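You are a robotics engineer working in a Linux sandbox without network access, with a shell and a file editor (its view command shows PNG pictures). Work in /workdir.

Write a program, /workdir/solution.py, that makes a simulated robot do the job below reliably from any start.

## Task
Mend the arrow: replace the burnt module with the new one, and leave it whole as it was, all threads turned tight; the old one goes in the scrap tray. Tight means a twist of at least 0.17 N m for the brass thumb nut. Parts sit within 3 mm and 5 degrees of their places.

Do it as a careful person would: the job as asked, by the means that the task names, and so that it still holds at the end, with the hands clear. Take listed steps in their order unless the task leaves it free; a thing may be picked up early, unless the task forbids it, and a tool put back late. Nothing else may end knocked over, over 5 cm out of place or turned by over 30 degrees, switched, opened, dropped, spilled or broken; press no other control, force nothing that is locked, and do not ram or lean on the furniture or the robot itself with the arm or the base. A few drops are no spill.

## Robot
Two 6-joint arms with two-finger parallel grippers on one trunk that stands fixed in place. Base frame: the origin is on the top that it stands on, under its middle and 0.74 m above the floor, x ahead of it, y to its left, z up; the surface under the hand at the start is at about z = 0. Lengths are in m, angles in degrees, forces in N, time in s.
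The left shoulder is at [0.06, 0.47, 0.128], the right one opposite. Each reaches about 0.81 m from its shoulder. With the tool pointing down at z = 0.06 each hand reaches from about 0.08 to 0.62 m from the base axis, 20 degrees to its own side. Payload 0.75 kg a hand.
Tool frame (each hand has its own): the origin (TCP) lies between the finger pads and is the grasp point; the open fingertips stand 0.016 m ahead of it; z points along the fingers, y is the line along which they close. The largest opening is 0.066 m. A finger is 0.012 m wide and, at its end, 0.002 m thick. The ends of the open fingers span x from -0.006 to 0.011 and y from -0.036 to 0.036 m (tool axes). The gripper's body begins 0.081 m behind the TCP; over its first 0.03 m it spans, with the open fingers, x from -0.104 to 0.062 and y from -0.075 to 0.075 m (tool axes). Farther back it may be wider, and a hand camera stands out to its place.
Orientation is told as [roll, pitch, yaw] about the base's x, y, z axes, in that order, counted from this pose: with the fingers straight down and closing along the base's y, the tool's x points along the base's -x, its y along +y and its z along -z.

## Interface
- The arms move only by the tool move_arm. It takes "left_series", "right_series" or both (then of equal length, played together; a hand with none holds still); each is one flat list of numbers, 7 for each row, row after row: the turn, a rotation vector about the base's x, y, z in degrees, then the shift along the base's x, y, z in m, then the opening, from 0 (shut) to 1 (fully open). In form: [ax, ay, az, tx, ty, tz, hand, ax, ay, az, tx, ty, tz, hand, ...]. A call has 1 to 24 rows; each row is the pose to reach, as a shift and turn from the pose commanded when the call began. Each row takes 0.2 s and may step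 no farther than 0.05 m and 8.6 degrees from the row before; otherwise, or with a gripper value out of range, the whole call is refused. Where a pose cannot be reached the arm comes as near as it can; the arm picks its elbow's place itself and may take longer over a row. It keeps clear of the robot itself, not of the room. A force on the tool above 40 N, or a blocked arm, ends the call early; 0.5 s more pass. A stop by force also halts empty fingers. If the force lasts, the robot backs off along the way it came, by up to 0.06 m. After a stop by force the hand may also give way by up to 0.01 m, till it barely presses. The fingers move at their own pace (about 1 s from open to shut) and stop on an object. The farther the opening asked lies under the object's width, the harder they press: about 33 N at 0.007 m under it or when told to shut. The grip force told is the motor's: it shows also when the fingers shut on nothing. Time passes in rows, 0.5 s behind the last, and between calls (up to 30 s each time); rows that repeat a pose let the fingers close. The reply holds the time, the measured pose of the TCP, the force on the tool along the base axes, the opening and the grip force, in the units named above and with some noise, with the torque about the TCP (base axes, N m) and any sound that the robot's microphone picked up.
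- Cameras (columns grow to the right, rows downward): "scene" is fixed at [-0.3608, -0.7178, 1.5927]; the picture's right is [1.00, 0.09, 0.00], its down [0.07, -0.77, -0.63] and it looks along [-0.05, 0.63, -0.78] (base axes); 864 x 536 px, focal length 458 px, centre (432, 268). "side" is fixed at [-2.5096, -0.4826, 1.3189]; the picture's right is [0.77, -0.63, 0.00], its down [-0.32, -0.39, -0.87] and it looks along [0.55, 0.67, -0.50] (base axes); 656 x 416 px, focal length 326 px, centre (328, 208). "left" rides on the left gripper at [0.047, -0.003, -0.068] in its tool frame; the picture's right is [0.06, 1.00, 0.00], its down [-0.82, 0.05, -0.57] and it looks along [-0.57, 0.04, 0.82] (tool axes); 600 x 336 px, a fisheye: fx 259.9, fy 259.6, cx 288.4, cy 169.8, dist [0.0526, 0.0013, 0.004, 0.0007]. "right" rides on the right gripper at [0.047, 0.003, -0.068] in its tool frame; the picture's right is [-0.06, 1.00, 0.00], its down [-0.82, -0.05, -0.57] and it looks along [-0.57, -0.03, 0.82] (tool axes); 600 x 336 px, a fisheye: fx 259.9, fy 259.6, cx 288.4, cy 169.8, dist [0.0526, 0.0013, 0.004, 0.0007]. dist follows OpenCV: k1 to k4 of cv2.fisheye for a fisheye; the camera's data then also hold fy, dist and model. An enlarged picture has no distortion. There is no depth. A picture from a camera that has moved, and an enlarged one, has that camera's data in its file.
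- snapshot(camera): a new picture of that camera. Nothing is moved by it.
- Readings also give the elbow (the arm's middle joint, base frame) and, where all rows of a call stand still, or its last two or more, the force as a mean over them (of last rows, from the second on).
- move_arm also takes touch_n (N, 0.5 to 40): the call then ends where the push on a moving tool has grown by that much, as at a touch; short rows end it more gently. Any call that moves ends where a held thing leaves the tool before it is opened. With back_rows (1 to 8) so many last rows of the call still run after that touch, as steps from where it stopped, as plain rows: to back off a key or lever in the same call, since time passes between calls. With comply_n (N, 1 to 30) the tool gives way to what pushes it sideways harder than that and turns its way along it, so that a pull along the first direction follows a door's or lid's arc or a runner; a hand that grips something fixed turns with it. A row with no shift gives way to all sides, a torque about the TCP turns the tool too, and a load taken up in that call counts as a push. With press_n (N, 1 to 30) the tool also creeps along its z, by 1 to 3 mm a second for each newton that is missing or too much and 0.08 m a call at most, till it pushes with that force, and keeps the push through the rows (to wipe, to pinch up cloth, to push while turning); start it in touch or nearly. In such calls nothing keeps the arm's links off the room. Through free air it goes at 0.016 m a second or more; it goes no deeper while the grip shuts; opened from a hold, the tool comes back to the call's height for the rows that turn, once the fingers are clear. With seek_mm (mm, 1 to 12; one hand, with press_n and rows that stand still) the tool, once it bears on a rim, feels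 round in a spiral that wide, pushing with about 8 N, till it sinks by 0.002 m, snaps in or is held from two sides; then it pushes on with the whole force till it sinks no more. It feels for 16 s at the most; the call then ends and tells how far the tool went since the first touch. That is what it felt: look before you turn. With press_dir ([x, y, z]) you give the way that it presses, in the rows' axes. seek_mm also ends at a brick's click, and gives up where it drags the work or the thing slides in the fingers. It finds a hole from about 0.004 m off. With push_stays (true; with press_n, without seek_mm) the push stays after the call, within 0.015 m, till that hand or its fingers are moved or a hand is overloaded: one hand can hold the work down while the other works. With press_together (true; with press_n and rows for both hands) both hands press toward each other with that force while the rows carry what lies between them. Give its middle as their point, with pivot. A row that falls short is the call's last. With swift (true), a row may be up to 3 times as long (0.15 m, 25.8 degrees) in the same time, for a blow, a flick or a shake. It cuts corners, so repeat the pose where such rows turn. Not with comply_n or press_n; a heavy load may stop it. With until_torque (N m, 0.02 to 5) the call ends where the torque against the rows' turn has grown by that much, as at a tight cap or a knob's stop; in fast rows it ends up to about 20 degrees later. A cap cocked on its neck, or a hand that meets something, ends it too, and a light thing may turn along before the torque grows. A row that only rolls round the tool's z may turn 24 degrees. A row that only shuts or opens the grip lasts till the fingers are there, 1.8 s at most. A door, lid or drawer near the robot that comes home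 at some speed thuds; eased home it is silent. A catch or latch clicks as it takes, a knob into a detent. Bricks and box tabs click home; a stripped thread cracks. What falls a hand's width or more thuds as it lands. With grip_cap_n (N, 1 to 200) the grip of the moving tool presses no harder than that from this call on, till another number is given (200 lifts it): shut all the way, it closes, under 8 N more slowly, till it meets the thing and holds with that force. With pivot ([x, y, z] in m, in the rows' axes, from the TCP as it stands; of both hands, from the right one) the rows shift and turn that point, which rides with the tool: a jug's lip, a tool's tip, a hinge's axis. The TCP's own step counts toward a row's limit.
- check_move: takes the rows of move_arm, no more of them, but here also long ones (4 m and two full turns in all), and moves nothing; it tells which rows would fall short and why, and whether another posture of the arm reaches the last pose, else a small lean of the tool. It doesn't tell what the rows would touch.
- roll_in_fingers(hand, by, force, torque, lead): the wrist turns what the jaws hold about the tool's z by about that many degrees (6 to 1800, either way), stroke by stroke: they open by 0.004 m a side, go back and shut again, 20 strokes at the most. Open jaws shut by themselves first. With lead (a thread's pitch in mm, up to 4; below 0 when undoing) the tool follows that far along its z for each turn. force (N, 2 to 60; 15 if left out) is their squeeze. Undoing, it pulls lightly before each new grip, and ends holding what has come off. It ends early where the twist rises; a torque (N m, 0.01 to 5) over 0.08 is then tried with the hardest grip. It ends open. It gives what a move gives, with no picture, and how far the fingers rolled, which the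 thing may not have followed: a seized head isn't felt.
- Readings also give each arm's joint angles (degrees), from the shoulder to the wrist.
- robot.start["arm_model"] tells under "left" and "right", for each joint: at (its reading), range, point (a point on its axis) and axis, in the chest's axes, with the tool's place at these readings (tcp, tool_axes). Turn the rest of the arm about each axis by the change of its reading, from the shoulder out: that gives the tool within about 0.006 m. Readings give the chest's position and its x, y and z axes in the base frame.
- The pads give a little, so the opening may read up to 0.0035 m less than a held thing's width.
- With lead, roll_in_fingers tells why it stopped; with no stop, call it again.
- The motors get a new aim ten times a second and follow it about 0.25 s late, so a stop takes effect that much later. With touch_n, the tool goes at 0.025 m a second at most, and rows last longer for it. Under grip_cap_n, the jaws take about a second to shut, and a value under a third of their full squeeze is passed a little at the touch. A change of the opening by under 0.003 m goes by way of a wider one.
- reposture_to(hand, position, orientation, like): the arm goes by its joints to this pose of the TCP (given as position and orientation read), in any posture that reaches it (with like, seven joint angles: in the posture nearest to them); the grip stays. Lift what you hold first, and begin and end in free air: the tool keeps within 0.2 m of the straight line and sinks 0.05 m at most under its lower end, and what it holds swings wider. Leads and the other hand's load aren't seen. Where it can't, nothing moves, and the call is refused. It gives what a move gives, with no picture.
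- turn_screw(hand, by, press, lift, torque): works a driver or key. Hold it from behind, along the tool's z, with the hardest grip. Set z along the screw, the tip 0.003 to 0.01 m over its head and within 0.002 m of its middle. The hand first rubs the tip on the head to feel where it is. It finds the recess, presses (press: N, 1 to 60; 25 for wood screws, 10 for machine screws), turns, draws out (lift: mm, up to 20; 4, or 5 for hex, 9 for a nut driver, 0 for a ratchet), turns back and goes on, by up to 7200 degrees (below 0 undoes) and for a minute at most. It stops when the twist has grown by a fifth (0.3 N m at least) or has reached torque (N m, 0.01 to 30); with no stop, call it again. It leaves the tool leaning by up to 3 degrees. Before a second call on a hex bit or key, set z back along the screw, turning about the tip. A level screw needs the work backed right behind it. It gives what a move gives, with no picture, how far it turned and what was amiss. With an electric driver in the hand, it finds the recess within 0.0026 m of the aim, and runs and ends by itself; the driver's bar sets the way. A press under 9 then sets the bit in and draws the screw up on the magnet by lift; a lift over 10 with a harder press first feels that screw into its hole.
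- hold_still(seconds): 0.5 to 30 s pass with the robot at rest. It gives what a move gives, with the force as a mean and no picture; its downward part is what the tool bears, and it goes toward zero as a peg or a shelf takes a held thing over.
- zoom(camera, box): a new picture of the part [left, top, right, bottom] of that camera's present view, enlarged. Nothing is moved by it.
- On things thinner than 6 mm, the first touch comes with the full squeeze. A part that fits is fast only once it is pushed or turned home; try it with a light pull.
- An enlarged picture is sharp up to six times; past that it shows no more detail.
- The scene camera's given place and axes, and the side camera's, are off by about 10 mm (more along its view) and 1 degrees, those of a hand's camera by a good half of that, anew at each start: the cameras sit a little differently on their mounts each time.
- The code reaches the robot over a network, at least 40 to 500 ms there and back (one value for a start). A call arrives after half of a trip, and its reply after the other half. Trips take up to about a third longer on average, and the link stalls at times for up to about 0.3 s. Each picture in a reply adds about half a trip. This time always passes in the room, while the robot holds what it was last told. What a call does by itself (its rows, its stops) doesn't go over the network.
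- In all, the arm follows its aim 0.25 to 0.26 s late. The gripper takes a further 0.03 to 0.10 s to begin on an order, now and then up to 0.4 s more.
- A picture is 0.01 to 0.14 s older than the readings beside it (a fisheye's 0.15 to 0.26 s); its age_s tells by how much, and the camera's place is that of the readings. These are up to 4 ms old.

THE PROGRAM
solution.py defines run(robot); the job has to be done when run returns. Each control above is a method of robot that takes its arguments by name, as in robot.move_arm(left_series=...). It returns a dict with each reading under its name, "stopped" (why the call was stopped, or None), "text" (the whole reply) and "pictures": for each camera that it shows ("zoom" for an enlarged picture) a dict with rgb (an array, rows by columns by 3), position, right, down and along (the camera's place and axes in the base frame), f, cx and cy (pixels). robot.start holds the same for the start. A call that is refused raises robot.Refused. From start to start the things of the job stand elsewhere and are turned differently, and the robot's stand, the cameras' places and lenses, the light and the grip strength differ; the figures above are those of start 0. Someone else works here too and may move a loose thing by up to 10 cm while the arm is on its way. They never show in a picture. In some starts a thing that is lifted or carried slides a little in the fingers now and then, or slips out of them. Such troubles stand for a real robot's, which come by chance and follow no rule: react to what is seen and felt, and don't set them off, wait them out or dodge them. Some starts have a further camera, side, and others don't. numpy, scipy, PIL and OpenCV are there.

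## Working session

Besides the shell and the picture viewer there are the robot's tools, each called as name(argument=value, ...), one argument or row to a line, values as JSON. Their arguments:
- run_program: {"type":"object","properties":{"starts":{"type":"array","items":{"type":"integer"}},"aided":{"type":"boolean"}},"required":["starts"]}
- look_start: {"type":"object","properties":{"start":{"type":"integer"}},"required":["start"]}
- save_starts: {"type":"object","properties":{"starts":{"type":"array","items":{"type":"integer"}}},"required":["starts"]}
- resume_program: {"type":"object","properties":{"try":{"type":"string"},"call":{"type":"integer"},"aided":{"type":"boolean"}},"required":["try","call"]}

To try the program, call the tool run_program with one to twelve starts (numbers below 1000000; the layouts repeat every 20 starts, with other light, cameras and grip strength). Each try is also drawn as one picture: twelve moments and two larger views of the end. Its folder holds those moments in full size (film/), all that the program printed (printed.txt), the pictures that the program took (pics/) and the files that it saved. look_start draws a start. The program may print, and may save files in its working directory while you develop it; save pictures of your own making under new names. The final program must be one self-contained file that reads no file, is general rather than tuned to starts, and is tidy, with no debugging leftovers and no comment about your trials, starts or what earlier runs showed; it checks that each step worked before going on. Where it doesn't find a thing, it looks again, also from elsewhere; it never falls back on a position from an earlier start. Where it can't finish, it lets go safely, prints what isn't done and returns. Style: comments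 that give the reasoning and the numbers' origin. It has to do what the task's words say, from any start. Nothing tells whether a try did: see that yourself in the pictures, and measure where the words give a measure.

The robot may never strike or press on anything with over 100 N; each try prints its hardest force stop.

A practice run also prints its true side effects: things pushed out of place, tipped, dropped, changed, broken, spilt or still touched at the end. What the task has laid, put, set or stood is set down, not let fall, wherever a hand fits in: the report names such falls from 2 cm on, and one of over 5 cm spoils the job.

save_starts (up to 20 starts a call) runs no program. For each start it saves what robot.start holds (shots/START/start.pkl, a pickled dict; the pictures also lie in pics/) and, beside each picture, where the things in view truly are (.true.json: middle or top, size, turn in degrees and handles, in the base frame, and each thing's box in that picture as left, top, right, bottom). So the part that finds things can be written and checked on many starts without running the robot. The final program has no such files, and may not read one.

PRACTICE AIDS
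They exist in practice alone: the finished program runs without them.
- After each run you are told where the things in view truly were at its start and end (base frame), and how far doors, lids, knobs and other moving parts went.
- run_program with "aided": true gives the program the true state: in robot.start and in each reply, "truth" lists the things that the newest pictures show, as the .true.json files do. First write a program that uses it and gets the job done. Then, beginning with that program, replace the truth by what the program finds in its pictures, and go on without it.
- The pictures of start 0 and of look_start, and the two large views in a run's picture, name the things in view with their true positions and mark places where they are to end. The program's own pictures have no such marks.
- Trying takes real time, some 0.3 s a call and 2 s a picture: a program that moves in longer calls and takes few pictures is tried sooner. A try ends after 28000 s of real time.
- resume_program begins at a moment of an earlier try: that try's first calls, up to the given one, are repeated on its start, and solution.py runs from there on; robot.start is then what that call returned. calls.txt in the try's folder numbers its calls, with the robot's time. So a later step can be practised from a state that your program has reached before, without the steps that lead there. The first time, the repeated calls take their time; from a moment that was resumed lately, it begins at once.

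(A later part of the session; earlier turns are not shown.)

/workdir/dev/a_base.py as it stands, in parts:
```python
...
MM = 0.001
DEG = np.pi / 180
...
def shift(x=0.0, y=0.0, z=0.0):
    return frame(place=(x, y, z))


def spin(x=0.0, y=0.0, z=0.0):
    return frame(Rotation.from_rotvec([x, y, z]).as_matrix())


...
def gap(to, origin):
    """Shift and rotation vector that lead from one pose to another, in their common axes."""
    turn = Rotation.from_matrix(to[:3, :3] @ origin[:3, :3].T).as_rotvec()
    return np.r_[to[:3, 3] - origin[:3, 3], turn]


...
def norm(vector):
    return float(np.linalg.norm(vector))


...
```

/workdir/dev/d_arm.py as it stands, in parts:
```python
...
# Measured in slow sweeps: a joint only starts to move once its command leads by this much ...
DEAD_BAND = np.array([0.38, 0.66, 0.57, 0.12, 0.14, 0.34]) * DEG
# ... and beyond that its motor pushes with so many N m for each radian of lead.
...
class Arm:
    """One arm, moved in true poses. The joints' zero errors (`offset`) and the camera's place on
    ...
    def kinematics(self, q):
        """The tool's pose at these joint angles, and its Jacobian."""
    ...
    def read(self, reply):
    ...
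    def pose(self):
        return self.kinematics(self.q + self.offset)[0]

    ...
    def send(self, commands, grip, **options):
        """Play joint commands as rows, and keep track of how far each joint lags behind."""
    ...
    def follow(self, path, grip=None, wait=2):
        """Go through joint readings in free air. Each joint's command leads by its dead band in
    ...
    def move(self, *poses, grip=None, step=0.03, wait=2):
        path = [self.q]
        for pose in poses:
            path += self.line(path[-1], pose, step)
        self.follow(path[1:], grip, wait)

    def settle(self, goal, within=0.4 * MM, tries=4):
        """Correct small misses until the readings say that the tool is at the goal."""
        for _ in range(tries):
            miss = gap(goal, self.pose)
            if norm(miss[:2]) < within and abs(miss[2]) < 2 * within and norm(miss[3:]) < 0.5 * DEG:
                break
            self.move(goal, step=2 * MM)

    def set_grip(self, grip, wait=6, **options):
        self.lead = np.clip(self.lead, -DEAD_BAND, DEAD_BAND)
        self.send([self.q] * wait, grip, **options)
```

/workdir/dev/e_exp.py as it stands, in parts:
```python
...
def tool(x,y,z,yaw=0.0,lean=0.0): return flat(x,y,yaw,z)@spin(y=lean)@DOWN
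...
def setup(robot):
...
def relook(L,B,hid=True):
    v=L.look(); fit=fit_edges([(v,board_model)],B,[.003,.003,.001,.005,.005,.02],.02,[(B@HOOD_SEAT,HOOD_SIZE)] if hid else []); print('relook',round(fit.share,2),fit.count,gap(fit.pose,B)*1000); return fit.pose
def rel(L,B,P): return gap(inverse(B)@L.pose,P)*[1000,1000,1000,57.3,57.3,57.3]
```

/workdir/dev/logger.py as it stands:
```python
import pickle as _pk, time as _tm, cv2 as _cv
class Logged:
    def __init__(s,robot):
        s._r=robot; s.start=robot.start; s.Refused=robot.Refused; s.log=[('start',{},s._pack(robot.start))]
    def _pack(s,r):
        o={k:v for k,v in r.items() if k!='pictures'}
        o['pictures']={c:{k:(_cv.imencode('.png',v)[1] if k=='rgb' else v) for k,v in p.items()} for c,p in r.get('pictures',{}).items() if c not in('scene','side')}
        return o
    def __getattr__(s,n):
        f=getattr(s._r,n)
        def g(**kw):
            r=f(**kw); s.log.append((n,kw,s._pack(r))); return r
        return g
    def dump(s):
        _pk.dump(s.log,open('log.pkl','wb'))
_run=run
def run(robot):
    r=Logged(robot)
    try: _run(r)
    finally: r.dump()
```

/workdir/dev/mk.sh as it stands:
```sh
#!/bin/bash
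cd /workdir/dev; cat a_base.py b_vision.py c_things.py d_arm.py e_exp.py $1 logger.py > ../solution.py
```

```bash
cd /workdir/dev; cat > x2.py <<'E'
def run(robot):
    L,R=Arm(robot,'left'),Arm(robot,'right')
    R.move(tool(.26,-.25,.2,0,20*DEG)); L.move(tool(.24,.08,.14,.5,0))
    rng=np.random.default_rng(0)
    st={'c':L.q+L.lead}
    def play(qs):
        o=L.kinematics(st['c'])[0]; rows=[]
        for q in qs:
            d=gap(L.kinematics(q)[0],o); rows+=[*(d[3:]/DEG),*d[:3],1.0]
        L.read(robot.move_arm(left_series=[float(v) for v in rows])); st['c']=qs[-1]
    q0=st['c'].copy(); amp=DEAD_BAND+.3*DEG
    for n in (1,2,4,8,16):
        for rep in range(3):
            s=rng.choice([-1,1],6)
            for w in (1,-1,1):
                a=st['c']; b=q0+w*s*amp
                play([a+(b-a)*k/n for k in range(1,n+1)]+[b])
                if w==-1: m=L.q
            print('n',n,s,'halfband',(amp-s*(L.q-m)/2)/DEG,'centre',((L.q+m)/2-q0)/DEG)
    for n in (8,16,23):
      for rep in range(4):
        s=rng.choice([-1,1],6); a=st['c']; b=q0+s*amp
        play([a+(b-a)*k/3 for k in range(1,4)])
        s=rng.choice([-1,1],6)
        play([q0+s*(-1)**k*DEAD_BAND*1.3*(1-k/n) for k in range(n+1)])
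        print('degauss',n,(L.q-q0)/DEG,gap(L.pose,L.kinematics(q0)[0])[:3]*1000)
    for k in range(4):
        L.read(robot.hold_still(seconds=5)); print('hold',(L.q-q0)/DEG)
E
./mk.sh x2.py
```

```text
(no output)
```

run_program(
  starts=[16,2],
  aided=true,
)

```text
start 16: the program ran to its end; ended at 194 s after 75 calls; force stops 0; side effects: none; picture: runs/006_start16/film.png
truly, at the start (base frame, m): arrow sign board middle [0.227, 0.157, 0.024], turned -63.0 degrees; grey hood middle [0.261, 0.09, 0.026], turned -63.0 degrees; new module middle [0.163, -0.119, 0.01], turned 80.0 degrees; brass thumb nut middle [0.239, 0.079, 0.047], turned -63.0 degrees; scrap tray top [0.276, -0.152, 0.004], turned 82.0 degrees; scrap tray middle [0.276, -0.152, 0.012], turned 82.0 degrees; arrow sign leaflet middle [0.571, -0.008, 0.133], turned -90.0 degrees; yellow neon reel middle [0.545, 0.405, 0.018], turned -138.0 degrees; blue neon vee middle [0.294, -0.315, 0.008], turned -86.0 degrees; orange neon curl middle [0.391, -0.34, 0.008], turned -98.0 degrees; long blue neon stroke middle [0.195, -0.315, 0.008], turned -93.0 degrees
truly, at the end (base frame, m): arrow sign board middle [0.227, 0.157, 0.024], turned -63.0 degrees; grey hood middle [0.261, 0.09, 0.026], turned -63.0 degrees; new module middle [0.163, -0.119, 0.01], turned 80.0 degrees; brass thumb nut middle [0.239, 0.079, 0.047], turned -63.0 degrees; scrap tray top [0.276, -0.152, 0.004], turned 82.0 degrees; blue neon vee middle [0.294, -0.315, 0.008], turned -86.0 degrees; long blue neon stroke middle [0.195, -0.315, 0.008], turned -93.0 degrees; scrap tray middle [0.276, -0.152, 0.012], turned 82.0 degrees; orange neon curl middle [0.391, -0.34, 0.008], turned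 -98.0 degrees; arrow sign leaflet middle [0.571, -0.008, 0.133], turned -90.0 degrees; marked clear plate middle [0.27, -0.53, 0.005], turned -90.0 degrees; cocktail sign leaflet middle [0.569, -0.53, 0.133], turned -90.0 degrees
 0.1  0.19 0.31] centre [ 0.1  -0.09 -0.06  0.    0.62 -0.03]
n 1 [1 1 1 1 1 1] halfband [0.46 0.75 0.31 0.05 0.03 0.23] centre [ 0.04 -0.41  0.45 -0.09  0.34  0.18]
n 2 [ 1  1 -1  1  1 -1] halfband [0.24 0.74 0.5  0.15 0.12 0.32] centre [-0.07 -0.41  0.49 -0.01  0.28 -0.09]
n 2 [-1  1  1 -1  1  1] halfband [0.35 0.7  0.21 0.06 0.17 0.13] centre [-0.1  -0.28  0.22 -0.09  0.49 -0.06]
n 2 [ 1 -1 -1  1 -1  1] halfband [ 0.32  0.73  0.38  0.2  -0.06  0.24] centre [-0.27 -0.35  0.62  0.13  0.08 -0.33]
n 4 [-1 -1 -1 -1 -1 -1] halfband [0.28 0.85 0.17 0.17 0.15 0.22] centre [-0.15 -0.22  0.23 -0.1   0.36 -0.11]
n 4 [-1 -1 -1  1  1  1] halfband [ 0.29  0.79  0.19 -0.02  0.01  0.23] centre [-0.16 -0.29  0.34  0.1   0.41 -0.21]
n 4 [-1  1  1 -1 -1  1] halfband [ 0.29  0.71  0.16  0.1  -0.03  0.3 ] centre [-0.18 -0.31  0.16  0.1   0.55 -0.28]
n 8 [ 1  1 -1  1  1  1] halfband [0.33 0.78 0.55 0.1  0.21 0.26] centre [-0.15 -0.22  0.22 -0.15  0.46 -0.25]
n 8 [ 1  1  1 -1  1 -1] halfband [0.29 0.7  0.31 0.11 0.05 0.22] centre [-0.02 -0.3   0.22 -0.18  0.27 -0.01]
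n 8 [ 1  1  1  1 -1 -1] halfband [0.37 0.73 0.32 0.09 0.03 0.29] centre [-0.19 -0.27  0.18  0.05  0.55 -0.24]
n 16 [-1 -1  1  1 -1  1] halfband [ 0.34  0.62  0.24  0.17 -0.01  0.07] centre [-0.19 -0.12 -0.04  0.11  0.66 -0.29]
n 16 [ 1 -1  1  1 -1 -1] halfband [ 0.38  0.8   0.51 -0.03  0.15  0.14] centre [-0.24 -0.22  0.23  0.11  0.5  -0.29]
n 16 [ 1  1  1 -1  1 -1] halfband [0.35 0.77 0.23 0.15 0.1  0.09] centre [-0.28 -0.25  0.14  0.09  0.62 -0.28]
degauss 8 [-0.24  0.16 -0.16 -0.02  0.77 -0.07] [ 0.93  2.55 -0.32]
degauss 8 [-0.24 -0.42  0.23 -0.05  0.66 -0.17] [0.43 3.95 2.08]
degauss 8 [ 0.06 -0.02  0.33 -0.14  0.27  0.07] [-0.97  2.25 -1.52]
degauss 8 [ 0.05 -0.06  0.21  0.04  0.21 -0.09] [-1.17  1.35 -0.62]
degauss 16 [ 0.03 -0.69  0.21 -0.09  0.45 -0.1 ] [-0.97  2.45  4.18]
degauss 16 [-0.2  -0.56  0.33 -0.06  0.5  -0.12] [0.23 3.75 2.58]
degauss 16 [-0.27 -0.57  0.14  0.03  0.59 -0.12] [0.63 3.35 3.58]
degauss 16 [-0.04 -0.07  0.06 -0.14  0.59  0.06] [-0.27  2.45  0.28]
degauss 23 [-0.16 -0.16  0.05 -0.03  0.78 -0.09] [0.03 3.25 0.98]
degauss 23 [-0.21  0.09 -0.18 -0.02  0.95 -0.34] [0.53 2.95 0.28]
degauss 23 [-0.19 -0.01  0.42 -0.02  0.46 -0.21] [-0.07  3.85 -2.02]
degauss 23 [-0.03 -0.43  0.26 -0.08  0.25  0.05] [-0.37  2.15  1.98]
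hold [ 0.01 -0.39  0.18 -0.18  0.3   0.11]
hold [ 0.02 -0.41  0.23 -0.18  0.27  0.12]
hold [ 0.01 -0.43  0.25 -0.18  0.26  0.11]
hold [ 0.01 -0.45  0.28 -0.18  0.25  0.11]

start 2: the program ran to its end; ended at 189 s after 75 calls; force stops 0; side effects: none; picture: runs/006_start2/film.png
truly, at the start (base frame, m): arrow sign board middle [0.275, 0.147, 0.024], turned -102.0 degrees; grey hood middle [0.259, 0.074, 0.026], turned -102.0 degrees; new module middle [0.257, -0.024, 0.01], turned -171.0 degrees; brass thumb nut middle [0.235, 0.079, 0.047], turned -102.0 degrees; scrap tray top [0.345, -0.115, 0.004], turned -90.0 degrees; scrap tray middle [0.345, -0.115, 0.012], turned -90.0 degrees; arrow sign leaflet middle [0.538, 0.051, 0.133], turned -96.0 degrees; blue neon vee middle [0.295, -0.315, 0.008], turned -86.0 degrees; orange neon curl middle [0.392, -0.34, 0.008], turned -98.0 degrees; long blue neon stroke middle [0.195, -0.315, 0.008], turned -93.0 degrees; yellow neon reel middle [0.545, 0.405, 0.018], turned -138.0 degrees
truly, at the end (base frame, m): arrow sign board middle [0.275, 0.147, 0.024], turned -102.0 degrees; grey hood middle [0.259, 0.074, 0.026], turned -102.0 degrees; new module middle [0.257, -0.024, 0.01], turned -171.0 degrees; brass thumb nut middle [0.235, 0.079, 0.047], turned -102.0 degrees; scrap tray top [0.345, -0.115, 0.004], turned -90.0 degrees; blue neon vee middle [0.295, -0.315, 0.008], turned -86.0 degrees; long blue neon stroke middle [0.195, -0.315, 0.008], turned -93.0 degrees; orange neon curl middle [0.392, -0.34, 0.008], turned -98.0 degrees; scrap tray middle [0.345, -0.115, 0.012], turned -90.0 degrees; arrow sign leaflet middle [0.538, 0.051, 0.133], turned -96.0 degrees; marked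 clear plate middle [0.27, -0.53, 0.005], turned -90.0 degrees; cocktail sign leaflet middle [0.569, -0.53, 0.133], turned -90.0 degrees
.07 -0.23  0.39  0.06 -0.25 -0.11]
n 1 [1 1 1 1 1 1] halfband [0.29 0.92 0.07 0.23 0.24 0.33] centre [-0.2  -0.02  0.61  0.03 -0.48 -0.08]
n 2 [ 1  1 -1  1  1 -1] halfband [0.21 0.77 0.57 0.15 0.15 0.45] centre [-0.23  0.23 -0.1   0.08  0.02 -0.28]
n 2 [-1  1  1 -1  1  1] halfband [0.31 0.84 0.22 0.2  0.24 0.25] centre [-0.09  0.1   0.02  0.03 -0.01 -0.12]
n 2 [ 1 -1 -1  1 -1  1] halfband [ 0.26  0.89  0.35  0.25 -0.03  0.22] centre [ 0.15  0.1   0.19 -0.03 -0.17  0.28]
n 4 [-1 -1 -1 -1 -1 -1] halfband [ 0.38  0.71  0.51  0.02 -0.07  0.37] centre [-0.17  0.08  0.24 -0.08 -0.31 -0.13]
n 4 [-1 -1 -1  1  1  1] halfband [ 0.28  0.7   0.36  0.08 -0.01  0.33] centre [-0.03  0.11  0.36  0.07 -0.42 -0.17]
n 4 [-1  1  1 -1 -1  1] halfband [ 0.38  0.83  0.34  0.02 -0.13  0.29] centre [-0.09  0.04  0.16 -0.08 -0.18  0.05]
n 8 [ 1  1 -1  1  1  1] halfband [0.31 0.83 0.73 0.13 0.14 0.18] centre [-0.02  0.18  0.07  0.08 -0.09 -0.12]
n 8 [ 1  1  1 -1  1 -1] halfband [0.42 0.69 0.35 0.19 0.17 0.12] centre [ 0.08  0.09  0.07  0.02 -0.05 -0.  ]
n 8 [ 1  1  1  1 -1 -1] halfband [ 0.38  0.81  0.19  0.05 -0.18  0.32] centre [-0.14 -0.05  0.33 -0.03 -0.26 -0.02]
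n 16 [-1 -1  1  1 -1  1] halfband [ 0.39  0.5   0.33  0.09 -0.06  0.21] centre [-0.01  0.18  0.08 -0.04 -0.3  -0.23]
n 16 [ 1 -1  1  1 -1 -1] halfband [0.3  0.68 0.48 0.13 0.1  0.31] centre [-0.04 -0.05  0.49  0.11 -0.49 -0.24]
n 16 [ 1  1  1 -1  1 -1] halfband [ 0.3   0.72  0.37 -0.05 -0.06  0.28] centre [-0.1   0.01  0.33 -0.05 -0.38 -0.06]
degauss 8 [-0.22  0.32  0.36 -0.09 -0.71  0.08] [ 2.1   0.05 -4.25]
degauss 8 [-0.34 -0.27  0.51  0.   -0.38 -0.37] [ 1.9   2.05 -0.55]
degauss 8 [ 0.06  0.26  0.13  0.02 -0.33 -0.27] [-0.2  -0.75 -2.65]
degauss 8 [ 0.19  0.27  0.38 -0.16 -0.27 -0.  ] [-1.1   0.35 -3.95]
degauss 16 [ 0.02 -0.3   0.34  0.02  0.02 -0.11] [-0.9   1.45  0.55]
degauss 16 [-0.31 -0.31  0.6   0.01 -0.33 -0.14] [ 1.4   2.45 -0.75]
degauss 16 [-0.14 -0.19  0.45 -0.12 -0.59 -0.05] [ 1.3   0.65 -0.85]
degauss 16 [ 0.17  0.28  0.16 -0.08 -0.38 -0.13] [-0.7  -0.95 -2.95]
degauss 23 [-0.1   0.17  0.33 -0.06 -0.13 -0.01] [ 0.4   1.35 -2.95]
degauss 23 [-0.26  0.17  0.36 -0.08 -0.47 -0.16] [ 2.    0.95 -3.15]
degauss 23 [-0.08  0.41  0.2  -0.15 -0.12  0.13] [ 0.8   0.85 -4.05]
degauss 23 [-0.1  -0.04  0.28  0.21 -0.4  -0.28] [ 0.1  -0.05 -1.15]
hold [-0.13 -0.04  0.28  0.21 -0.4  -0.31]
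hold [-0.14 -0.1   0.36  0.2  -0.52 -0.31]
hold [-0.17 -0.1   0.37  0.2  -0.53 -0.34]
hold [-0.16 -0.12  0.42  0.2  -0.55 -0.34]
```

```bash
cd /workdir/runs; cat 006*/printed.txt
```

```text
n 1 [ 1  1  1 -1 -1 -1] halfband [ 0.29  0.8   0.14  0.03 -0.17  0.38] centre [ 0.07 -0.12  0.27 -0.06  0.27 -0.09]
n 1 [-1 -1 -1  1  1  1] halfband [0.3  0.61 0.45 0.1  0.19 0.31] centre [ 0.1  -0.09 -0.06  0.    0.62 -0.03]
n 1 [1 1 1 1 1 1] halfband [0.46 0.75 0.31 0.05 0.03 0.23] centre [ 0.04 -0.41  0.45 -0.09  0.34  0.18]
n 2 [ 1  1 -1  1  1 -1] halfband [0.24 0.74 0.5  0.15 0.12 0.32] centre [-0.07 -0.41  0.49 -0.01  0.28 -0.09]
n 2 [-1  1  1 -1  1  1] halfband [0.35 0.7  0.21 0.06 0.17 0.13] centre [-0.1  -0.28  0.22 -0.09  0.49 -0.06]
n 2 [ 1 -1 -1  1 -1  1] halfband [ 0.32  0.73  0.38  0.2  -0.06  0.24] centre [-0.27 -0.35  0.62  0.13  0.08 -0.33]
n 4 [-1 -1 -1 -1 -1 -1] halfband [0.28 0.85 0.17 0.17 0.15 0.22] centre [-0.15 -0.22  0.23 -0.1   0.36 -0.11]
n 4 [-1 -1 -1  1  1  1] halfband [ 0.29  0.79  0.19 -0.02  0.01  0.23] centre [-0.16 -0.29  0.34  0.1   0.41 -0.21]
n 4 [-1  1  1 -1 -1  1] halfband [ 0.29  0.71  0.16  0.1  -0.03  0.3 ] centre [-0.18 -0.31  0.16  0.1   0.55 -0.28]
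n 8 [ 1  1 -1  1  1  1] halfband [0.33 0.78 0.55 0.1  0.21 0.26] centre [-0.15 -0.22  0.22 -0.15  0.46 -0.25]
n 8 [ 1  1  1 -1  1 -1] halfband [0.29 0.7  0.31 0.11 0.05 0.22] centre [-0.02 -0.3   0.22 -0.18  0.27 -0.01]
n 8 [ 1  1  1  1 -1 -1] halfband [0.37 0.73 0.32 0.09 0.03 0.29] centre [-0.19 -0.27  0.18  0.05  0.55 -0.24]
n 16 [-1 -1  1  1 -1  1] halfband [ 0.34  0.62  0.24  0.17 -0.01  0.07] centre [-0.19 -0.12 -0.04  0.11  0.66 -0.29]
n 16 [ 1 -1  1  1 -1 -1] halfband [ 0.38  0.8   0.51 -0.03  0.15  0.14] centre [-0.24 -0.22  0.23  0.11  0.5  -0.29]
n 16 [ 1  1  1 -1  1 -1] halfband [0.35 0.77 0.23 0.15 0.1  0.09] centre [-0.28 -0.25  0.14  0.09  0.62 -0.28]
degauss 8 [-0.24  0.16 -0.16 -0.02  0.77 -0.07] [ 0.93  2.55 -0.32]
degauss 8 [-0.24 -0.42  0.23 -0.05  0.66 -0.17] [0.43 3.95 2.08]
degauss 8 [ 0.06 -0.02  0.33 -0.14  0.27  0.07] [-0.97  2.25 -1.52]
degauss 8 [ 0.05 -0.06  0.21  0.04  0.21 -0.09] [-1.17  1.35 -0.62]
degauss 16 [ 0.03 -0.69  0.21 -0.09  0.45 -0.1 ] [-0.97  2.45  4.18]
degauss 16 [-0.2  -0.56  0.33 -0.06  0.5  -0.12] [0.23 3.75 2.58]
degauss 16 [-0.27 -0.57  0.14  0.03  0.59 -0.12] [0.63 3.35 3.58]
degauss 16 [-0.04 -0.07  0.06 -0.14  0.59  0.06] [-0.27  2.45  0.28]
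degauss 23 [-0.16 -0.16  0.05 -0.03  0.78 -0.09] [0.03 3.25 0.98]
degauss 23 [-0.21  0.09 -0.18 -0.02  0.95 -0.34] [0.53 2.95 0.28]
degauss 23 [-0.19 -0.01  0.42 -0.02  0.46 -0.21] [-0.07  3.85 -2.02]
degauss 23 [-0.03 -0.43  0.26 -0.08  0.25  0.05] [-0.37  2.15  1.98]
hold [ 0.01 -0.39  0.18 -0.18  0.3   0.11]
hold [ 0.02 -0.41  0.23 -0.18  0.27  0.12]
hold [ 0.01 -0.43  0.25 -0.18  0.26  0.11]
hold [ 0.01 -0.45  0.28 -0.18  0.25  0.11]
n 1 [ 1  1  1 -1 -1 -1] halfband [ 0.28  0.82  0.23  0.23 -0.13  0.4 ] centre [-0.03  0.02  0.1   0.02 -0.06 -0.07]
n 1 [-1 -1 -1  1  1  1] halfband [0.32 0.65 0.52 0.19 0.14 0.36] centre [-0.07 -0.23  0.39  0.06 -0.25 -0.11]
n 1 [1 1 1 1 1 1] halfband [0.29 0.92 0.07 0.23 0.24 0.33] centre [-0.2  -0.02  0.61  0.03 -0.48 -0.08]
n 2 [ 1  1 -1  1  1 -1] halfband [0.21 0.77 0.57 0.15 0.15 0.45] centre [-0.23  0.23 -0.1   0.08  0.02 -0.28]
n 2 [-1  1  1 -1  1  1] halfband [0.31 0.84 0.22 0.2  0.24 0.25] centre [-0.09  0.1   0.02  0.03 -0.01 -0.12]
n 2 [ 1 -1 -1  1 -1  1] halfband [ 0.26  0.89  0.35  0.25 -0.03  0.22] centre [ 0.15  0.1   0.19 -0.03 -0.17  0.28]
n 4 [-1 -1 -1 -1 -1 -1] halfband [ 0.38  0.71  0.51  0.02 -0.07  0.37] centre [-0.17  0.08  0.24 -0.08 -0.31 -0.13]
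n 4 [-1 -1 -1  1  1  1] halfband [ 0.28  0.7   0.36  0.08 -0.01  0.33] centre [-0.03  0.11  0.36  0.07 -0.42 -0.17]
n 4 [-1  1  1 -1 -1  1] halfband [ 0.38  0.83  0.34  0.02 -0.13  0.29] centre [-0.09  0.04  0.16 -0.08 -0.18  0.05]
n 8 [ 1  1 -1  1  1  1] halfband [0.31 0.83 0.73 0.13 0.14 0.18] centre [-0.02  0.18  0.07  0.08 -0.09 -0.12]
n 8 [ 1  1  1 -1  1 -1] halfband [0.42 0.69 0.35 0.19 0.17 0.12] centre [ 0.08  0.09  0.07  0.02 -0.05 -0.  ]
n 8 [ 1  1  1  1 -1 -1] halfband [ 0.38  0.81  0.19  0.05 -0.18  0.32] centre [-0.14 -0.05  0.33 -0.03 -0.26 -0.02]
n 16 [-1 -1  1  1 -1  1] halfband [ 0.39  0.5   0.33  0.09 -0.06  0.21] centre [-0.01  0.18  0.08 -0.04 -0.3  -0.23]
n 16 [ 1 -1  1  1 -1 -1] halfband [0.3  0.68 0.48 0.13 0.1  0.31] centre [-0.04 -0.05  0.49  0.11 -0.49 -0.24]
n 16 [ 1  1  1 -1  1 -1] halfband [ 0.3   0.72  0.37 -0.05 -0.06  0.28] centre [-0.1   0.01  0.33 -0.05 -0.38 -0.06]
degauss 8 [-0.22  0.32  0.36 -0.09 -0.71  0.08] [ 2.1   0.05 -4.25]
degauss 8 [-0.34 -0.27  0.51  0.   -0.38 -0.37] [ 1.9   2.05 -0.55]
degauss 8 [ 0.06  0.26  0.13  0.02 -0.33 -0.27] [-0.2  -0.75 -2.65]
degauss 8 [ 0.19  0.27  0.38 -0.16 -0.27 -0.  ] [-1.1   0.35 -3.95]
degauss 16 [ 0.02 -0.3   0.34  0.02  0.02 -0.11] [-0.9   1.45  0.55]
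degauss 16 [-0.31 -0.31  0.6   0.01 -0.33 -0.14] [ 1.4   2.45 -0.75]
degauss 16 [-0.14 -0.19  0.45 -0.12 -0.59 -0.05] [ 1.3   0.65 -0.85]
degauss 16 [ 0.17  0.28  0.16 -0.08 -0.38 -0.13] [-0.7  -0.95 -2.95]
degauss 23 [-0.1   0.17  0.33 -0.06 -0.13 -0.01] [ 0.4   1.35 -2.95]
degauss 23 [-0.26  0.17  0.36 -0.08 -0.47 -0.16] [ 2.    0.95 -3.15]
degauss 23 [-0.08  0.41  0.2  -0.15 -0.12  0.13] [ 0.8   0.85 -4.05]
degauss 23 [-0.1  -0.04  0.28  0.21 -0.4  -0.28] [ 0.1  -0.05 -1.15]
hold [-0.13 -0.04  0.28  0.21 -0.4  -0.31]
hold [-0.14 -0.1   0.36  0.2  -0.52 -0.31]
hold [-0.17 -0.1   0.37  0.2  -0.53 -0.34]
hold [-0.16 -0.12  0.42  0.2  -0.55 -0.34]
```

```bash
cd /workdir/dev; cat > x2.py <<'E'
def run(robot):
    L,R=Arm(robot,'left'),Arm(robot,'right')
    R.move(tool(.26,-.25,.2,0,20*DEG)); L.move(tool(.24,.08,.14,.5,0))
    def raw(d,n=1,w=0):
        rows=[]
        for k in list(range(1,n+1))+[n]*w: rows+=[*(np.array(d[3:])*k/n),*(np.array(d[:3])*k/n/1000),1.0]
        L.read(robot.move_arm(left_series=[float(v) for v in rows]))
    P0=L.pose; q0=L.q
    def show(t): print(t,gap(L.pose,P0)*[1000,1000,1000,57.3,57.3,57.3],(L.q-q0)/DEG,L.force)
    for k in range(6):
        raw([10,0,0,0,0,0],4); show('A')
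        raw([-10,0,0,0,0,0],4); show('B')
    raw([10,0,0,0,0,0],4); show('A')
    for k in range(14):
        raw([.3,0,0,0,0,0]); show('tiny')
    for k in range(6):
        raw([0,0,0,0,0,0]); show('zero')
    for k in range(20):
        raw([0,0,-1,0,0,0]); show('down')
    for k in range(24):
        raw([0,0,1,0,0,0]); show('up')
E
./mk.sh x2.py
```

```text
(no output)
```

run_program(
  starts=[16],
  aided=true,
)

```text
start 16: the program ran to its end; ended at 88 s after 79 calls; force stops 0; side effects: none; picture: runs/007_start16/film.png
truly, at the start (base frame, m): arrow sign board middle [0.227, 0.157, 0.024], turned -63.0 degrees; grey hood middle [0.261, 0.09, 0.026], turned -63.0 degrees; new module middle [0.163, -0.119, 0.01], turned 80.0 degrees; brass thumb nut middle [0.239, 0.079, 0.047], turned -63.0 degrees; scrap tray top [0.276, -0.152, 0.004], turned 82.0 degrees; scrap tray middle [0.276, -0.152, 0.012], turned 82.0 degrees; arrow sign leaflet middle [0.571, -0.008, 0.133], turned -90.0 degrees; yellow neon reel middle [0.545, 0.405, 0.018], turned -138.0 degrees; blue neon vee middle [0.294, -0.315, 0.008], turned -86.0 degrees; orange neon curl middle [0.391, -0.34, 0.008], turned -98.0 degrees; long blue neon stroke middle [0.195, -0.315, 0.008], turned -93.0 degrees
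truly, at the end (base frame, m): arrow sign board middle [0.227, 0.157, 0.024], turned -63.0 degrees; grey hood middle [0.261, 0.09, 0.026], turned -63.0 degrees; new module middle [0.163, -0.119, 0.01], turned 80.0 degrees; brass thumb nut middle [0.239, 0.079, 0.047], turned -63.0 degrees; scrap tray top [0.276, -0.152, 0.004], turned 82.0 degrees; blue neon vee middle [0.294, -0.315, 0.008], turned -86.0 degrees; long blue neon stroke middle [0.195, -0.315, 0.008], turned -93.0 degrees; scrap tray middle [0.276, -0.152, 0.012], turned 82.0 degrees; orange neon curl middle [0.391, -0.34, 0.008], turned -98.0 degrees; arrow sign leaflet middle [0.571, -0.008, 0.133], turned -90.0 degrees; marked clear plate middle [0.27, -0.53, 0.005], turned -90.0 degrees; cocktail sign leaflet middle [0.569, -0.53, 0.133], turned -90.0 degrees
7 -2.77 -1.37] [ 0.3 -1.3  2.7]
down [ 12.8   -3.4  -15.1   -0.53  -0.28  -0.11] [-1.32  1.88  0.16 -0.06 -2.66 -1.37] [-0.1  0.7  1.9]
up [ 12.8   -3.3  -15.3   -0.53  -0.28  -0.11] [-1.33  1.87  0.21 -0.06 -2.7  -1.38] [-1.1  1.5  0.7]
up [ 12.6   -2.9  -15.4   -0.44  -0.24  -0.11] [-1.33  1.86  0.25 -0.06 -2.63 -1.38] [-0.6  1.5  0.9]
up [ 12.5   -2.5  -15.6   -0.35  -0.19  -0.11] [-1.34  1.86  0.29 -0.05 -2.57 -1.39] [-1.4  1.4 -0.1]
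up [ 12.2   -1.7  -15.7   -0.18  -0.09  -0.1 ] [-1.36  1.84  0.34 -0.04 -2.4  -1.41] [-1.8  4.  -1.3]
up [ 12.2  -1.2 -15.3  -0.   -0.   -0.1] [-1.39  1.86  0.23 -0.03 -2.11 -1.45] [-3.6  6.7 -2.9]
up [ 12.1  -1.6 -14.5   0.   -0.   -0.1] [-1.35  1.88  0.04 -0.03 -1.94 -1.41] [-3.   6.2 -2.3]
up [ 12.    -1.3  -14.3    0.09   0.05  -0.1 ] [-1.36  1.88  0.   -0.02 -1.81 -1.42] [-1.8  4.6 -1.5]
up [ 12.4   -1.5  -12.9    0.09   0.05  -0.1 ] [-1.4   1.88 -0.27 -0.02 -1.53 -1.46] [-2.6  4.8 -1.3]
up [ 12.4   -1.5  -12.7    0.09   0.05  -0.1 ] [-1.4   1.87 -0.3  -0.02 -1.5  -1.46] [-2.4  3.4 -1. ]
up [ 12.3   -1.1  -12.4    0.18   0.09  -0.1 ] [-1.41  1.85 -0.32 -0.02 -1.35 -1.48] [-1.7  4.5 -3.4]
up [ 12.5   -1.5  -10.5    0.18   0.09  -0.1 ] [-1.41  1.84 -0.69 -0.02 -0.98 -1.49] [-2.2  5.  -2.2]
up [ 12.5   -1.4  -10.4    0.26   0.14  -0.09] [-1.42  1.89 -0.77 -0.01 -0.84 -1.5 ] [-2.1  4.3 -2.4]
up [12.4  -2.   -8.9   0.18  0.09 -0.1 ] [-1.37  1.85 -1.01 -0.02 -0.66 -1.45] [-2.8  5.4 -2.8]
up [12.4  -1.9  -8.7   0.26  0.14 -0.09] [-1.38  1.89 -1.11 -0.01 -0.51 -1.46] [-0.9  2.8 -1.8]
up [12.2  -1.5  -8.5   0.35  0.19 -0.09] [-1.38  1.86 -1.1  -0.   -0.38 -1.47] [-2.1  3.4 -2.9]
up [12.8  -1.9  -6.9   0.26  0.14 -0.09] [-1.43  1.84 -1.39 -0.01 -0.18 -1.52] [-1.8  5.  -2.9]
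up [12.8  -1.8  -6.7   0.35  0.19 -0.09] [-1.43  1.88 -1.49 -0.   -0.02 -1.53] [-1.8  2.5 -2. ]
up [12.6  -1.5  -6.3   0.44  0.24 -0.09] [-1.43  1.86 -1.54  0.    0.15 -1.52] [-1.7  3.1 -2.7]
up [12.9  -2.2  -4.2   0.35  0.19 -0.09] [-1.42  1.85 -1.93 -0.    0.45 -1.52] [-3.1  3.  -3.4]
up [13.   -2.3  -4.    0.35  0.19 -0.09] [-1.43  1.87 -2.   -0.    0.5  -1.53] [-0.2  2.6 -2.7]
up [13.   -1.9  -2.8   0.44  0.24 -0.09] [-1.45  1.82 -2.15  0.    0.81 -1.56] [-1.3  3.1 -3.8]
up [13.   -1.9  -2.6   0.44  0.24  0.01] [-1.46  1.81 -2.18  0.01  0.85 -1.46] [-1.5  2.2 -3.6]
up [12.6  -1.8  -1.6   0.53  0.29  0.01] [-1.42  1.78 -2.34  0.01  1.13 -1.43] [-0.9  2.2 -3.5]
up [12.5  -1.7  -1.3   0.62  0.33  0.01] [-1.41  1.81 -2.44  0.02  1.3  -1.43] [-1.5  2.5 -3.8]
```

```bash
cd /workdir/runs; cat 007*/printed.txt
```

```text
A [ 6.2  -2.1   1.6  -0.31 -0.05 -0.11] [-0.67  0.58 -1.18  0.07  0.28 -0.79] [-4.5  6.6 -2.6]
B [ 2.3  -3.4   0.7  -0.18 -0.1   0.1 ] [-0.09  0.61 -1.04 -0.01  0.23  0.01] [ 2.5 -5.   2.4]
A [ 6.9  -2.4   2.   -0.31 -0.05 -0.11] [-0.73  0.67 -1.39  0.07  0.4  -0.86] [-4.7  8.1 -2. ]
B [ 3.3  -3.5   0.9  -0.18 -0.1   0.1 ] [-0.2   0.69 -1.21 -0.02  0.31 -0.11] [ 2.5 -5.1  1.3]
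A [ 6.7  -1.9   1.5  -0.18 -0.09 -0.1 ] [-0.69  0.66 -1.27 -0.02  0.4  -0.8 ] [-3.5  6.4 -3.1]
B [ 1.7 -3.2 -0.8  0.  -0.   0.1] [-0.03  0.72 -0.91  0.    0.19  0.06] [ 4.7 -6.2  0.7]
A [ 6.1  -2.3   1.   -0.18 -0.09 -0.1 ] [-0.6   0.7  -1.24 -0.02  0.32 -0.7 ] [-5.   7.1 -1.5]
B [ 2.4 -2.7 -1.1  0.  -0.   0.1] [-0.14  0.7  -0.82 -0.    0.12 -0.05] [ 3.  -6.3  1.2]
A [ 6.6  -2.5   1.   -0.26 -0.14 -0.11] [-0.65  0.71 -1.25 -0.03  0.23 -0.75] [-3.9  6.9 -1.2]
B [ 2.7  -3.3  -0.   -0.18 -0.1   0.1 ] [-0.14  0.65 -0.96 -0.02  0.11 -0.04] [ 3.  -5.4  1.8]
A [ 7.   -2.4   1.8  -0.26 -0.14 -0.11] [-0.7   0.69 -1.38 -0.03  0.37 -0.81] [-4.4  7.4 -1.7]
B [ 2.8  -3.3  -0.4  -0.09 -0.05  0.1 ] [-0.16  0.74 -1.02 -0.01  0.18 -0.06] [ 2.9 -5.4  1. ]
A [ 6.9  -2.3   1.2  -0.18 -0.09 -0.1 ] [-0.7   0.76 -1.36 -0.02  0.39 -0.8 ] [-5.3  7.4 -1.1]
tiny [ 7.1  -2.3   1.2  -0.26 -0.14 -0.11] [-0.72  0.71 -1.29 -0.03  0.26 -0.82] [-3.8  6.9 -2.9]
tiny [ 7.3  -2.8   1.9  -0.26 -0.14 -0.11] [-0.71  0.78 -1.53 -0.03  0.44 -0.82] [-5.7  7.8 -1.5]
tiny [ 8.1  -2.8   1.6  -0.26 -0.14 -0.11] [-0.81  0.86 -1.59 -0.03  0.41 -0.91] [-3.5  4.7 -0.7]
tiny [ 8.2  -2.8   1.6  -0.26 -0.14 -0.11] [-0.82  0.87 -1.6  -0.03  0.42 -0.93] [-2.5  3.7  0. ]
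tiny [ 8.3  -2.9   1.6  -0.26 -0.14 -0.11] [-0.83  0.89 -1.64 -0.03  0.43 -0.93] [-3.4  4.7  0. ]
tiny [ 8.4  -2.3   1.7  -0.26 -0.14 -0.11] [-0.87  0.79 -1.51 -0.03  0.4  -0.98] [-4.   6.2 -2.3]
tiny [ 8.6  -2.3   1.8  -0.26 -0.14 -0.11] [-0.89  0.81 -1.55 -0.03  0.42 -1.  ] [-4.1  6.8 -2.1]
tiny [ 9.4  -2.4   1.9  -0.26 -0.14 -0.21] [-0.98  0.88 -1.68 -0.03  0.48 -1.19] [-2.7  4.1  0.1]
tiny [ 9.8  -2.3   1.9  -0.26 -0.14 -0.21] [-1.04  0.9  -1.7  -0.03  0.49 -1.24] [-3.3  4.8 -0.8]
tiny [10.   -2.2   1.8  -0.26 -0.14 -0.11] [-1.07  0.9  -1.69 -0.03  0.47 -1.17] [-2.5  4.7 -0.1]
tiny [10.3  -2.7   1.   -0.18 -0.09 -0.1 ] [-1.08  1.11 -1.85 -0.03  0.51 -1.18] [-4.   7.4 -1.2]
tiny [10.7  -2.6   1.   -0.26 -0.14 -0.21] [-1.13  1.06 -1.77 -0.03  0.39 -1.33] [-3.5  5.9 -1.5]
tiny [10.8  -2.7   1.1  -0.26 -0.14 -0.21] [-1.13  1.08 -1.82 -0.03  0.42 -1.34] [-3.4  4.9 -1.1]
tiny [10.6  -2.6   1.2  -0.26 -0.14 -0.11] [-1.11  1.04 -1.78 -0.03  0.42 -1.22] [-3.8  4.6 -1.1]
zero [10.7  -2.7   1.2  -0.26 -0.14 -0.11] [-1.12  1.07 -1.82 -0.03  0.43 -1.23] [-2.89  5.08 -1.05]
zero [10.8  -2.7   1.3  -0.26 -0.14 -0.11] [-1.13  1.07 -1.85 -0.03  0.45 -1.24] [-2.77  4.8  -0.9 ]
zero [10.9  -2.7   1.3  -0.26 -0.14 -0.11] [-1.14  1.08 -1.86 -0.03  0.46 -1.25] [-2.91  4.73 -1.02]
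zero [11.   -2.8   1.3  -0.26 -0.14 -0.11] [-1.15  1.11 -1.9  -0.03  0.47 -1.26] [-2.9   4.34 -0.52]
zero [11.1  -2.8   1.3  -0.26 -0.14 -0.11] [-1.16  1.11 -1.91 -0.03  0.47 -1.27] [-3.11  3.99 -0.74]
zero [11.5  -3.    1.1  -0.26 -0.14 -0.11] [-1.2   1.19 -1.98 -0.03  0.47 -1.31] [-2.33  4.06 -0.69]
down [11.6  -3.1   1.1  -0.26 -0.14 -0.11] [-1.21  1.22 -2.02 -0.03  0.48 -1.31] [-3.1  5.8  0.5]
down [11.9  -3.6   1.2  -0.44 -0.24 -0.11] [-1.21  1.19 -2.   -0.04  0.29 -1.31] [-1.   1.6  1.6]
down [12.4  -3.9   1.1  -0.53 -0.28 -0.21] [-1.25  1.22 -2.03 -0.05  0.18 -1.45] [-1.9  2.4  2.1]
down [12.7  -4.6   0.9  -0.7  -0.38 -0.12] [-1.24  1.24 -2.02 -0.06 -0.04 -1.34] [-0.8 -1.   2.6]
down [12.8  -4.6   0.7  -0.7  -0.38 -0.12] [-1.25  1.26 -2.01 -0.06 -0.07 -1.35] [-0.9 -1.3  2.7]
down [12.6  -4.   -0.7  -0.7  -0.38 -0.12] [-1.26  1.19 -1.64 -0.06 -0.38 -1.36] [-0.5 -0.7  2.1]
down [12.6  -4.   -1.1  -0.62 -0.33 -0.11] [-1.26  1.28 -1.68 -0.06 -0.31 -1.36] [-1.2  0.4  2.3]
down [12.6  -3.9  -2.9  -0.62 -0.33 -0.11] [-1.27  1.33 -1.42 -0.06 -0.64 -1.36] [ 0.2 -1.9  1.7]
down [12.5  -3.6  -4.6  -0.62 -0.33 -0.11] [-1.27  1.34 -1.1  -0.06 -0.96 -1.36] [-0.4 -1.6  3.2]
down [12.6  -3.6  -4.9  -0.7  -0.38 -0.12] [-1.28  1.3  -0.98 -0.07 -1.15 -1.36] [-1.  -0.1  2.1]
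down [13.   -4.5  -5.6  -0.84 -0.34 -0.12] [-1.32  1.45 -1.06  0.03 -1.31 -1.42] [-0.5 -0.8  3.1]
down [12.9  -4.2  -6.4  -0.84 -0.34 -0.12] [-1.33  1.42 -0.87  0.03 -1.48 -1.43] [ 0.1 -1.   3.6]
down [13.   -4.   -7.   -0.84 -0.34 -0.12] [-1.35  1.42 -0.75  0.03 -1.6  -1.45] [0.4 0.  2.7]
down [12.9  -4.1  -8.7  -0.62 -0.33 -0.11] [-1.29  1.64 -0.75 -0.06 -1.62 -1.36] [-1.1  0.6  2. ]
down [13.1  -4.4  -9.1  -0.7  -0.38 -0.12] [-1.3   1.66 -0.7  -0.07 -1.79 -1.37] [-1.1 -0.1  1.7]
down [ 13.2   -4.8  -10.7   -0.7   -0.38  -0.12] [-1.29  1.81 -0.61 -0.07 -2.03 -1.35] [-0.7  0.4  2.6]
down [ 13.3   -4.2  -12.1   -0.7   -0.38  -0.12] [-1.33  1.78 -0.29 -0.07 -2.32 -1.39] [ 0.3 -1.7  3.3]
down [ 12.8   -3.8  -13.7   -0.62  -0.33  -0.11] [-1.3   1.82 -0.02 -0.07 -2.52 -1.35] [-0.5 -1.6  2.8]
down [ 12.8   -3.4  -15.    -0.62  -0.33  -0.11] [-1.32  1.81  0.24 -0.07 -2.77 -1.37] [ 0.3 -1.3  2.7]
down [ 12.8   -3.4  -15.1   -0.53  -0.28  -0.11] [-1.32  1.88  0.16 -0.06 -2.66 -1.37] [-0.1  0.7  1.9]
up [ 12.8   -3.3  -15.3   -0.53  -0.28  -0.11] [-1.33  1.87  0.21 -0.06 -2.7  -1.38] [-1.1  1.5  0.7]
up [ 12.6   -2.9  -15.4   -0.44  -0.24  -0.11] [-1.33  1.86  0.25 -0.06 -2.63 -1.38] [-0.6  1.5  0.9]
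up [ 12.5   -2.5  -15.6   -0.35  -0.19  -0.11] [-1.34  1.86  0.29 -0.05 -2.57 -1.39] [-1.4  1.4 -0.1]
up [ 12.2   -1.7  -15.7   -0.18  -0.09  -0.1 ] [-1.36  1.84  0.34 -0.04 -2.4  -1.41] [-1.8  4.  -1.3]
up [ 12.2  -1.2 -15.3  -0.   -0.   -0.1] [-1.39  1.86  0.23 -0.03 -2.11 -1.45] [-3.6  6.7 -2.9]
up [ 12.1  -1.6 -14.5   0.   -0.   -0.1] [-1.35  1.88  0.04 -0.03 -1.94 -1.41] [-3.   6.2 -2.3]
up [ 12.    -1.3  -14.3    0.09   0.05  -0.1 ] [-1.36  1.88  0.   -0.02 -1.81 -1.42] [-1.8  4.6 -1.5]
up [ 12.4   -1.5  -12.9    0.09   0.05  -0.1 ] [-1.4   1.88 -0.27 -0.02 -1.53 -1.46] [-2.6  4.8 -1.3]
up [ 12.4   -1.5  -12.7    0.09   0.05  -0.1 ] [-1.4   1.87 -0.3  -0.02 -1.5  -1.46] [-2.4  3.4 -1. ]
up [ 12.3   -1.1  -12.4    0.18   0.09  -0.1 ] [-1.41  1.85 -0.32 -0.02 -1.35 -1.48] [-1.7  4.5 -3.4]
up [ 12.5   -1.5  -10.5    0.18   0.09  -0.1 ] [-1.41  1.84 -0.69 -0.02 -0.98 -1.49] [-2.2  5.  -2.2]
up [ 12.5   -1.4  -10.4    0.26   0.14  -0.09] [-1.42  1.89 -0.77 -0.01 -0.84 -1.5 ] [-2.1  4.3 -2.4]
up [12.4  -2.   -8.9   0.18  0.09 -0.1 ] [-1.37  1.85 -1.01 -0.02 -0.66 -1.45] [-2.8  5.4 -2.8]
up [12.4  -1.9  -8.7   0.26  0.14 -0.09] [-1.38  1.89 -1.11 -0.01 -0.51 -1.46] [-0.9  2.8 -1.8]
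up [12.2  -1.5  -8.5   0.35  0.19 -0.09] [-1.38  1.86 -1.1  -0.   -0.38 -1.47] [-2.1  3.4 -2.9]
up [12.8  -1.9  -6.9   0.26  0.14 -0.09] [-1.43  1.84 -1.39 -0.01 -0.18 -1.52] [-1.8  5.  -2.9]
up [12.8  -1.8  -6.7   0.35  0.19 -0.09] [-1.43  1.88 -1.49 -0.   -0.02 -1.53] [-1.8  2.5 -2. ]
up [12.6  -1.5  -6.3   0.44  0.24 -0.09] [-1.43  1.86 -1.54  0.    0.15 -1.52] [-1.7  3.1 -2.7]
up [12.9  -2.2  -4.2   0.35  0.19 -0.09] [-1.42  1.85 -1.93 -0.    0.45 -1.52] [-3.1  3.  -3.4]
up [13.   -2.3  -4.    0.35  0.19 -0.09] [-1.43  1.87 -2.   -0.    0.5  -1.53] [-0.2  2.6 -2.7]
up [13.   -1.9  -2.8   0.44  0.24 -0.09] [-1.45  1.82 -2.15  0.    0.81 -1.56] [-1.3  3.1 -3.8]
up [13.   -1.9  -2.6   0.44  0.24  0.01] [-1.46  1.81 -2.18  0.01  0.85 -1.46] [-1.5  2.2 -3.6]
up [12.6  -1.8  -1.6   0.53  0.29  0.01] [-1.42  1.78 -2.34  0.01  1.13 -1.43] [-0.9  2.2 -3.5]
up [12.5  -1.7  -1.3   0.62  0.33  0.01] [-1.41  1.81 -2.44  0.02  1.3  -1.43] [-1.5  2.5 -3.8]
```

```bash
cd /workdir/dev; python3 - <<'E'
s=open('d_arm.py').read()
s=s.replace("DEAD_BAND = np.array([0.38, 0.66, 0.57, 0.12, 0.14, 0.34]) * DEG","DEAD_BAND = np.array([0.25, 0.6, 0.25, 0.06, 0.03, 0.2]) * DEG")
a=s.index("    def settle("); b=s.index("    def set_grip(")
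s=s[:a]+'''    def settle(self, goal, within=0.5 * MM, height=1.0 * MM, tries=10):
        """Correct small misses until the readings put the fingertips at their goal. The big joints
        stick and slip by 1 to 2 mm, so the last of a sideways miss is taken out by leaning the wrist."""
        tips = shift(z=16 * MM)
        for k in range(tries):
            miss = gap(goal @ tips, self.pose @ tips)
            upright = norm(miss[3:5]) < 1.2 * DEG
            if upright and norm(miss[:2]) < within and abs(miss[2]) < height and abs(miss[5]) < 0.5 * DEG:
                break
            if not upright or norm(miss[:2]) > 3.5 * MM:
                self.move(goal, step=3 * MM)
                continue
            jacobian = self.kinematics(self.q + self.offset)[1]
            jacobian[:3] += np.cross(jacobian[3:].T, 16 * MM * self.pose[:3, 2]).T
            change = np.linalg.solve(jacobian, np.eye(6)[2] * miss[2] * 0.8 * (abs(miss[2]) > height))
            change[3:] += np.linalg.solve(jacobian[[0, 1, 5], 3:], miss[[0, 1, 5]] * 0.85)
            self.follow([self.q + change], wait=1)
        return k

'''+s[b:]
open('d_arm.py','w').write(s)
E
cat > x3.py <<'E'
def roll(L,deg,grip=None,**kw):
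    n=int(abs(deg)/8)+1; c=L.q+L.lead; lead=L.lead.copy()
    L.send([c+np.eye(6)[5]*deg*DEG*k/n for k in list(range(1,n+1))+[n]],grip,**kw)
    L.lead=np.clip(L.lead,-DEAD_BAND,DEAD_BAND)
def run(robot):
    L,R,B=setup(robot)
    G=tool(.075,-.025,.059,np.pi/2)
    for dz in (.025,.012,0):
        P=shift(z=dz)@G
        L.move(B@P,step=.005); print('after move',rel(L,B,P))
        k=L.settle(B@P); print('  settle',k,rel(L,B,P),L.lead/DEG)
        B=relook(L,B)
    print(robot.check_move(left_series=[0,0,60,0,0,0,1,0,0,-200,0,0,0,1])['text'])
    a,b=G@spin(z=50*DEG),G@spin(z=-50*DEG)
    L.move(B@a,grip=.65); print('wobble',rel(L,B,a))
    for s in range(10):
        k=L.settle(B@a); print('stroke',s,'settle',k,rel(L,B,a))
        L.set_grip(0.0,grip_cap_n=200); print('  grip',rel(L,B,a),L.opening,L.force,L.torque)
        if s==0:
            for j in range(10):
                roll(L,10); print('   ',rel(L,B,a),L.force,L.torque)
        else: roll(L,100)
        print('  rolled',rel(L,B,b),L.force,L.torque,L.reply['stopped'],[ (t['name'],t.get('middle'),t.get('turn')) for t in L.reply.get('truth',[]) if 'nut' in t['name']])
        L.set_grip(.65); print('  open',rel(L,B,b))
        roll(L,-100); print('  back',rel(L,B,a))
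        B=relook(L,B); print([t for t in robot.log[-1][2].get('truth',[]) if 'nut' in t['name']])
E
./mk.sh x3.py
```

```text
(no output)
```

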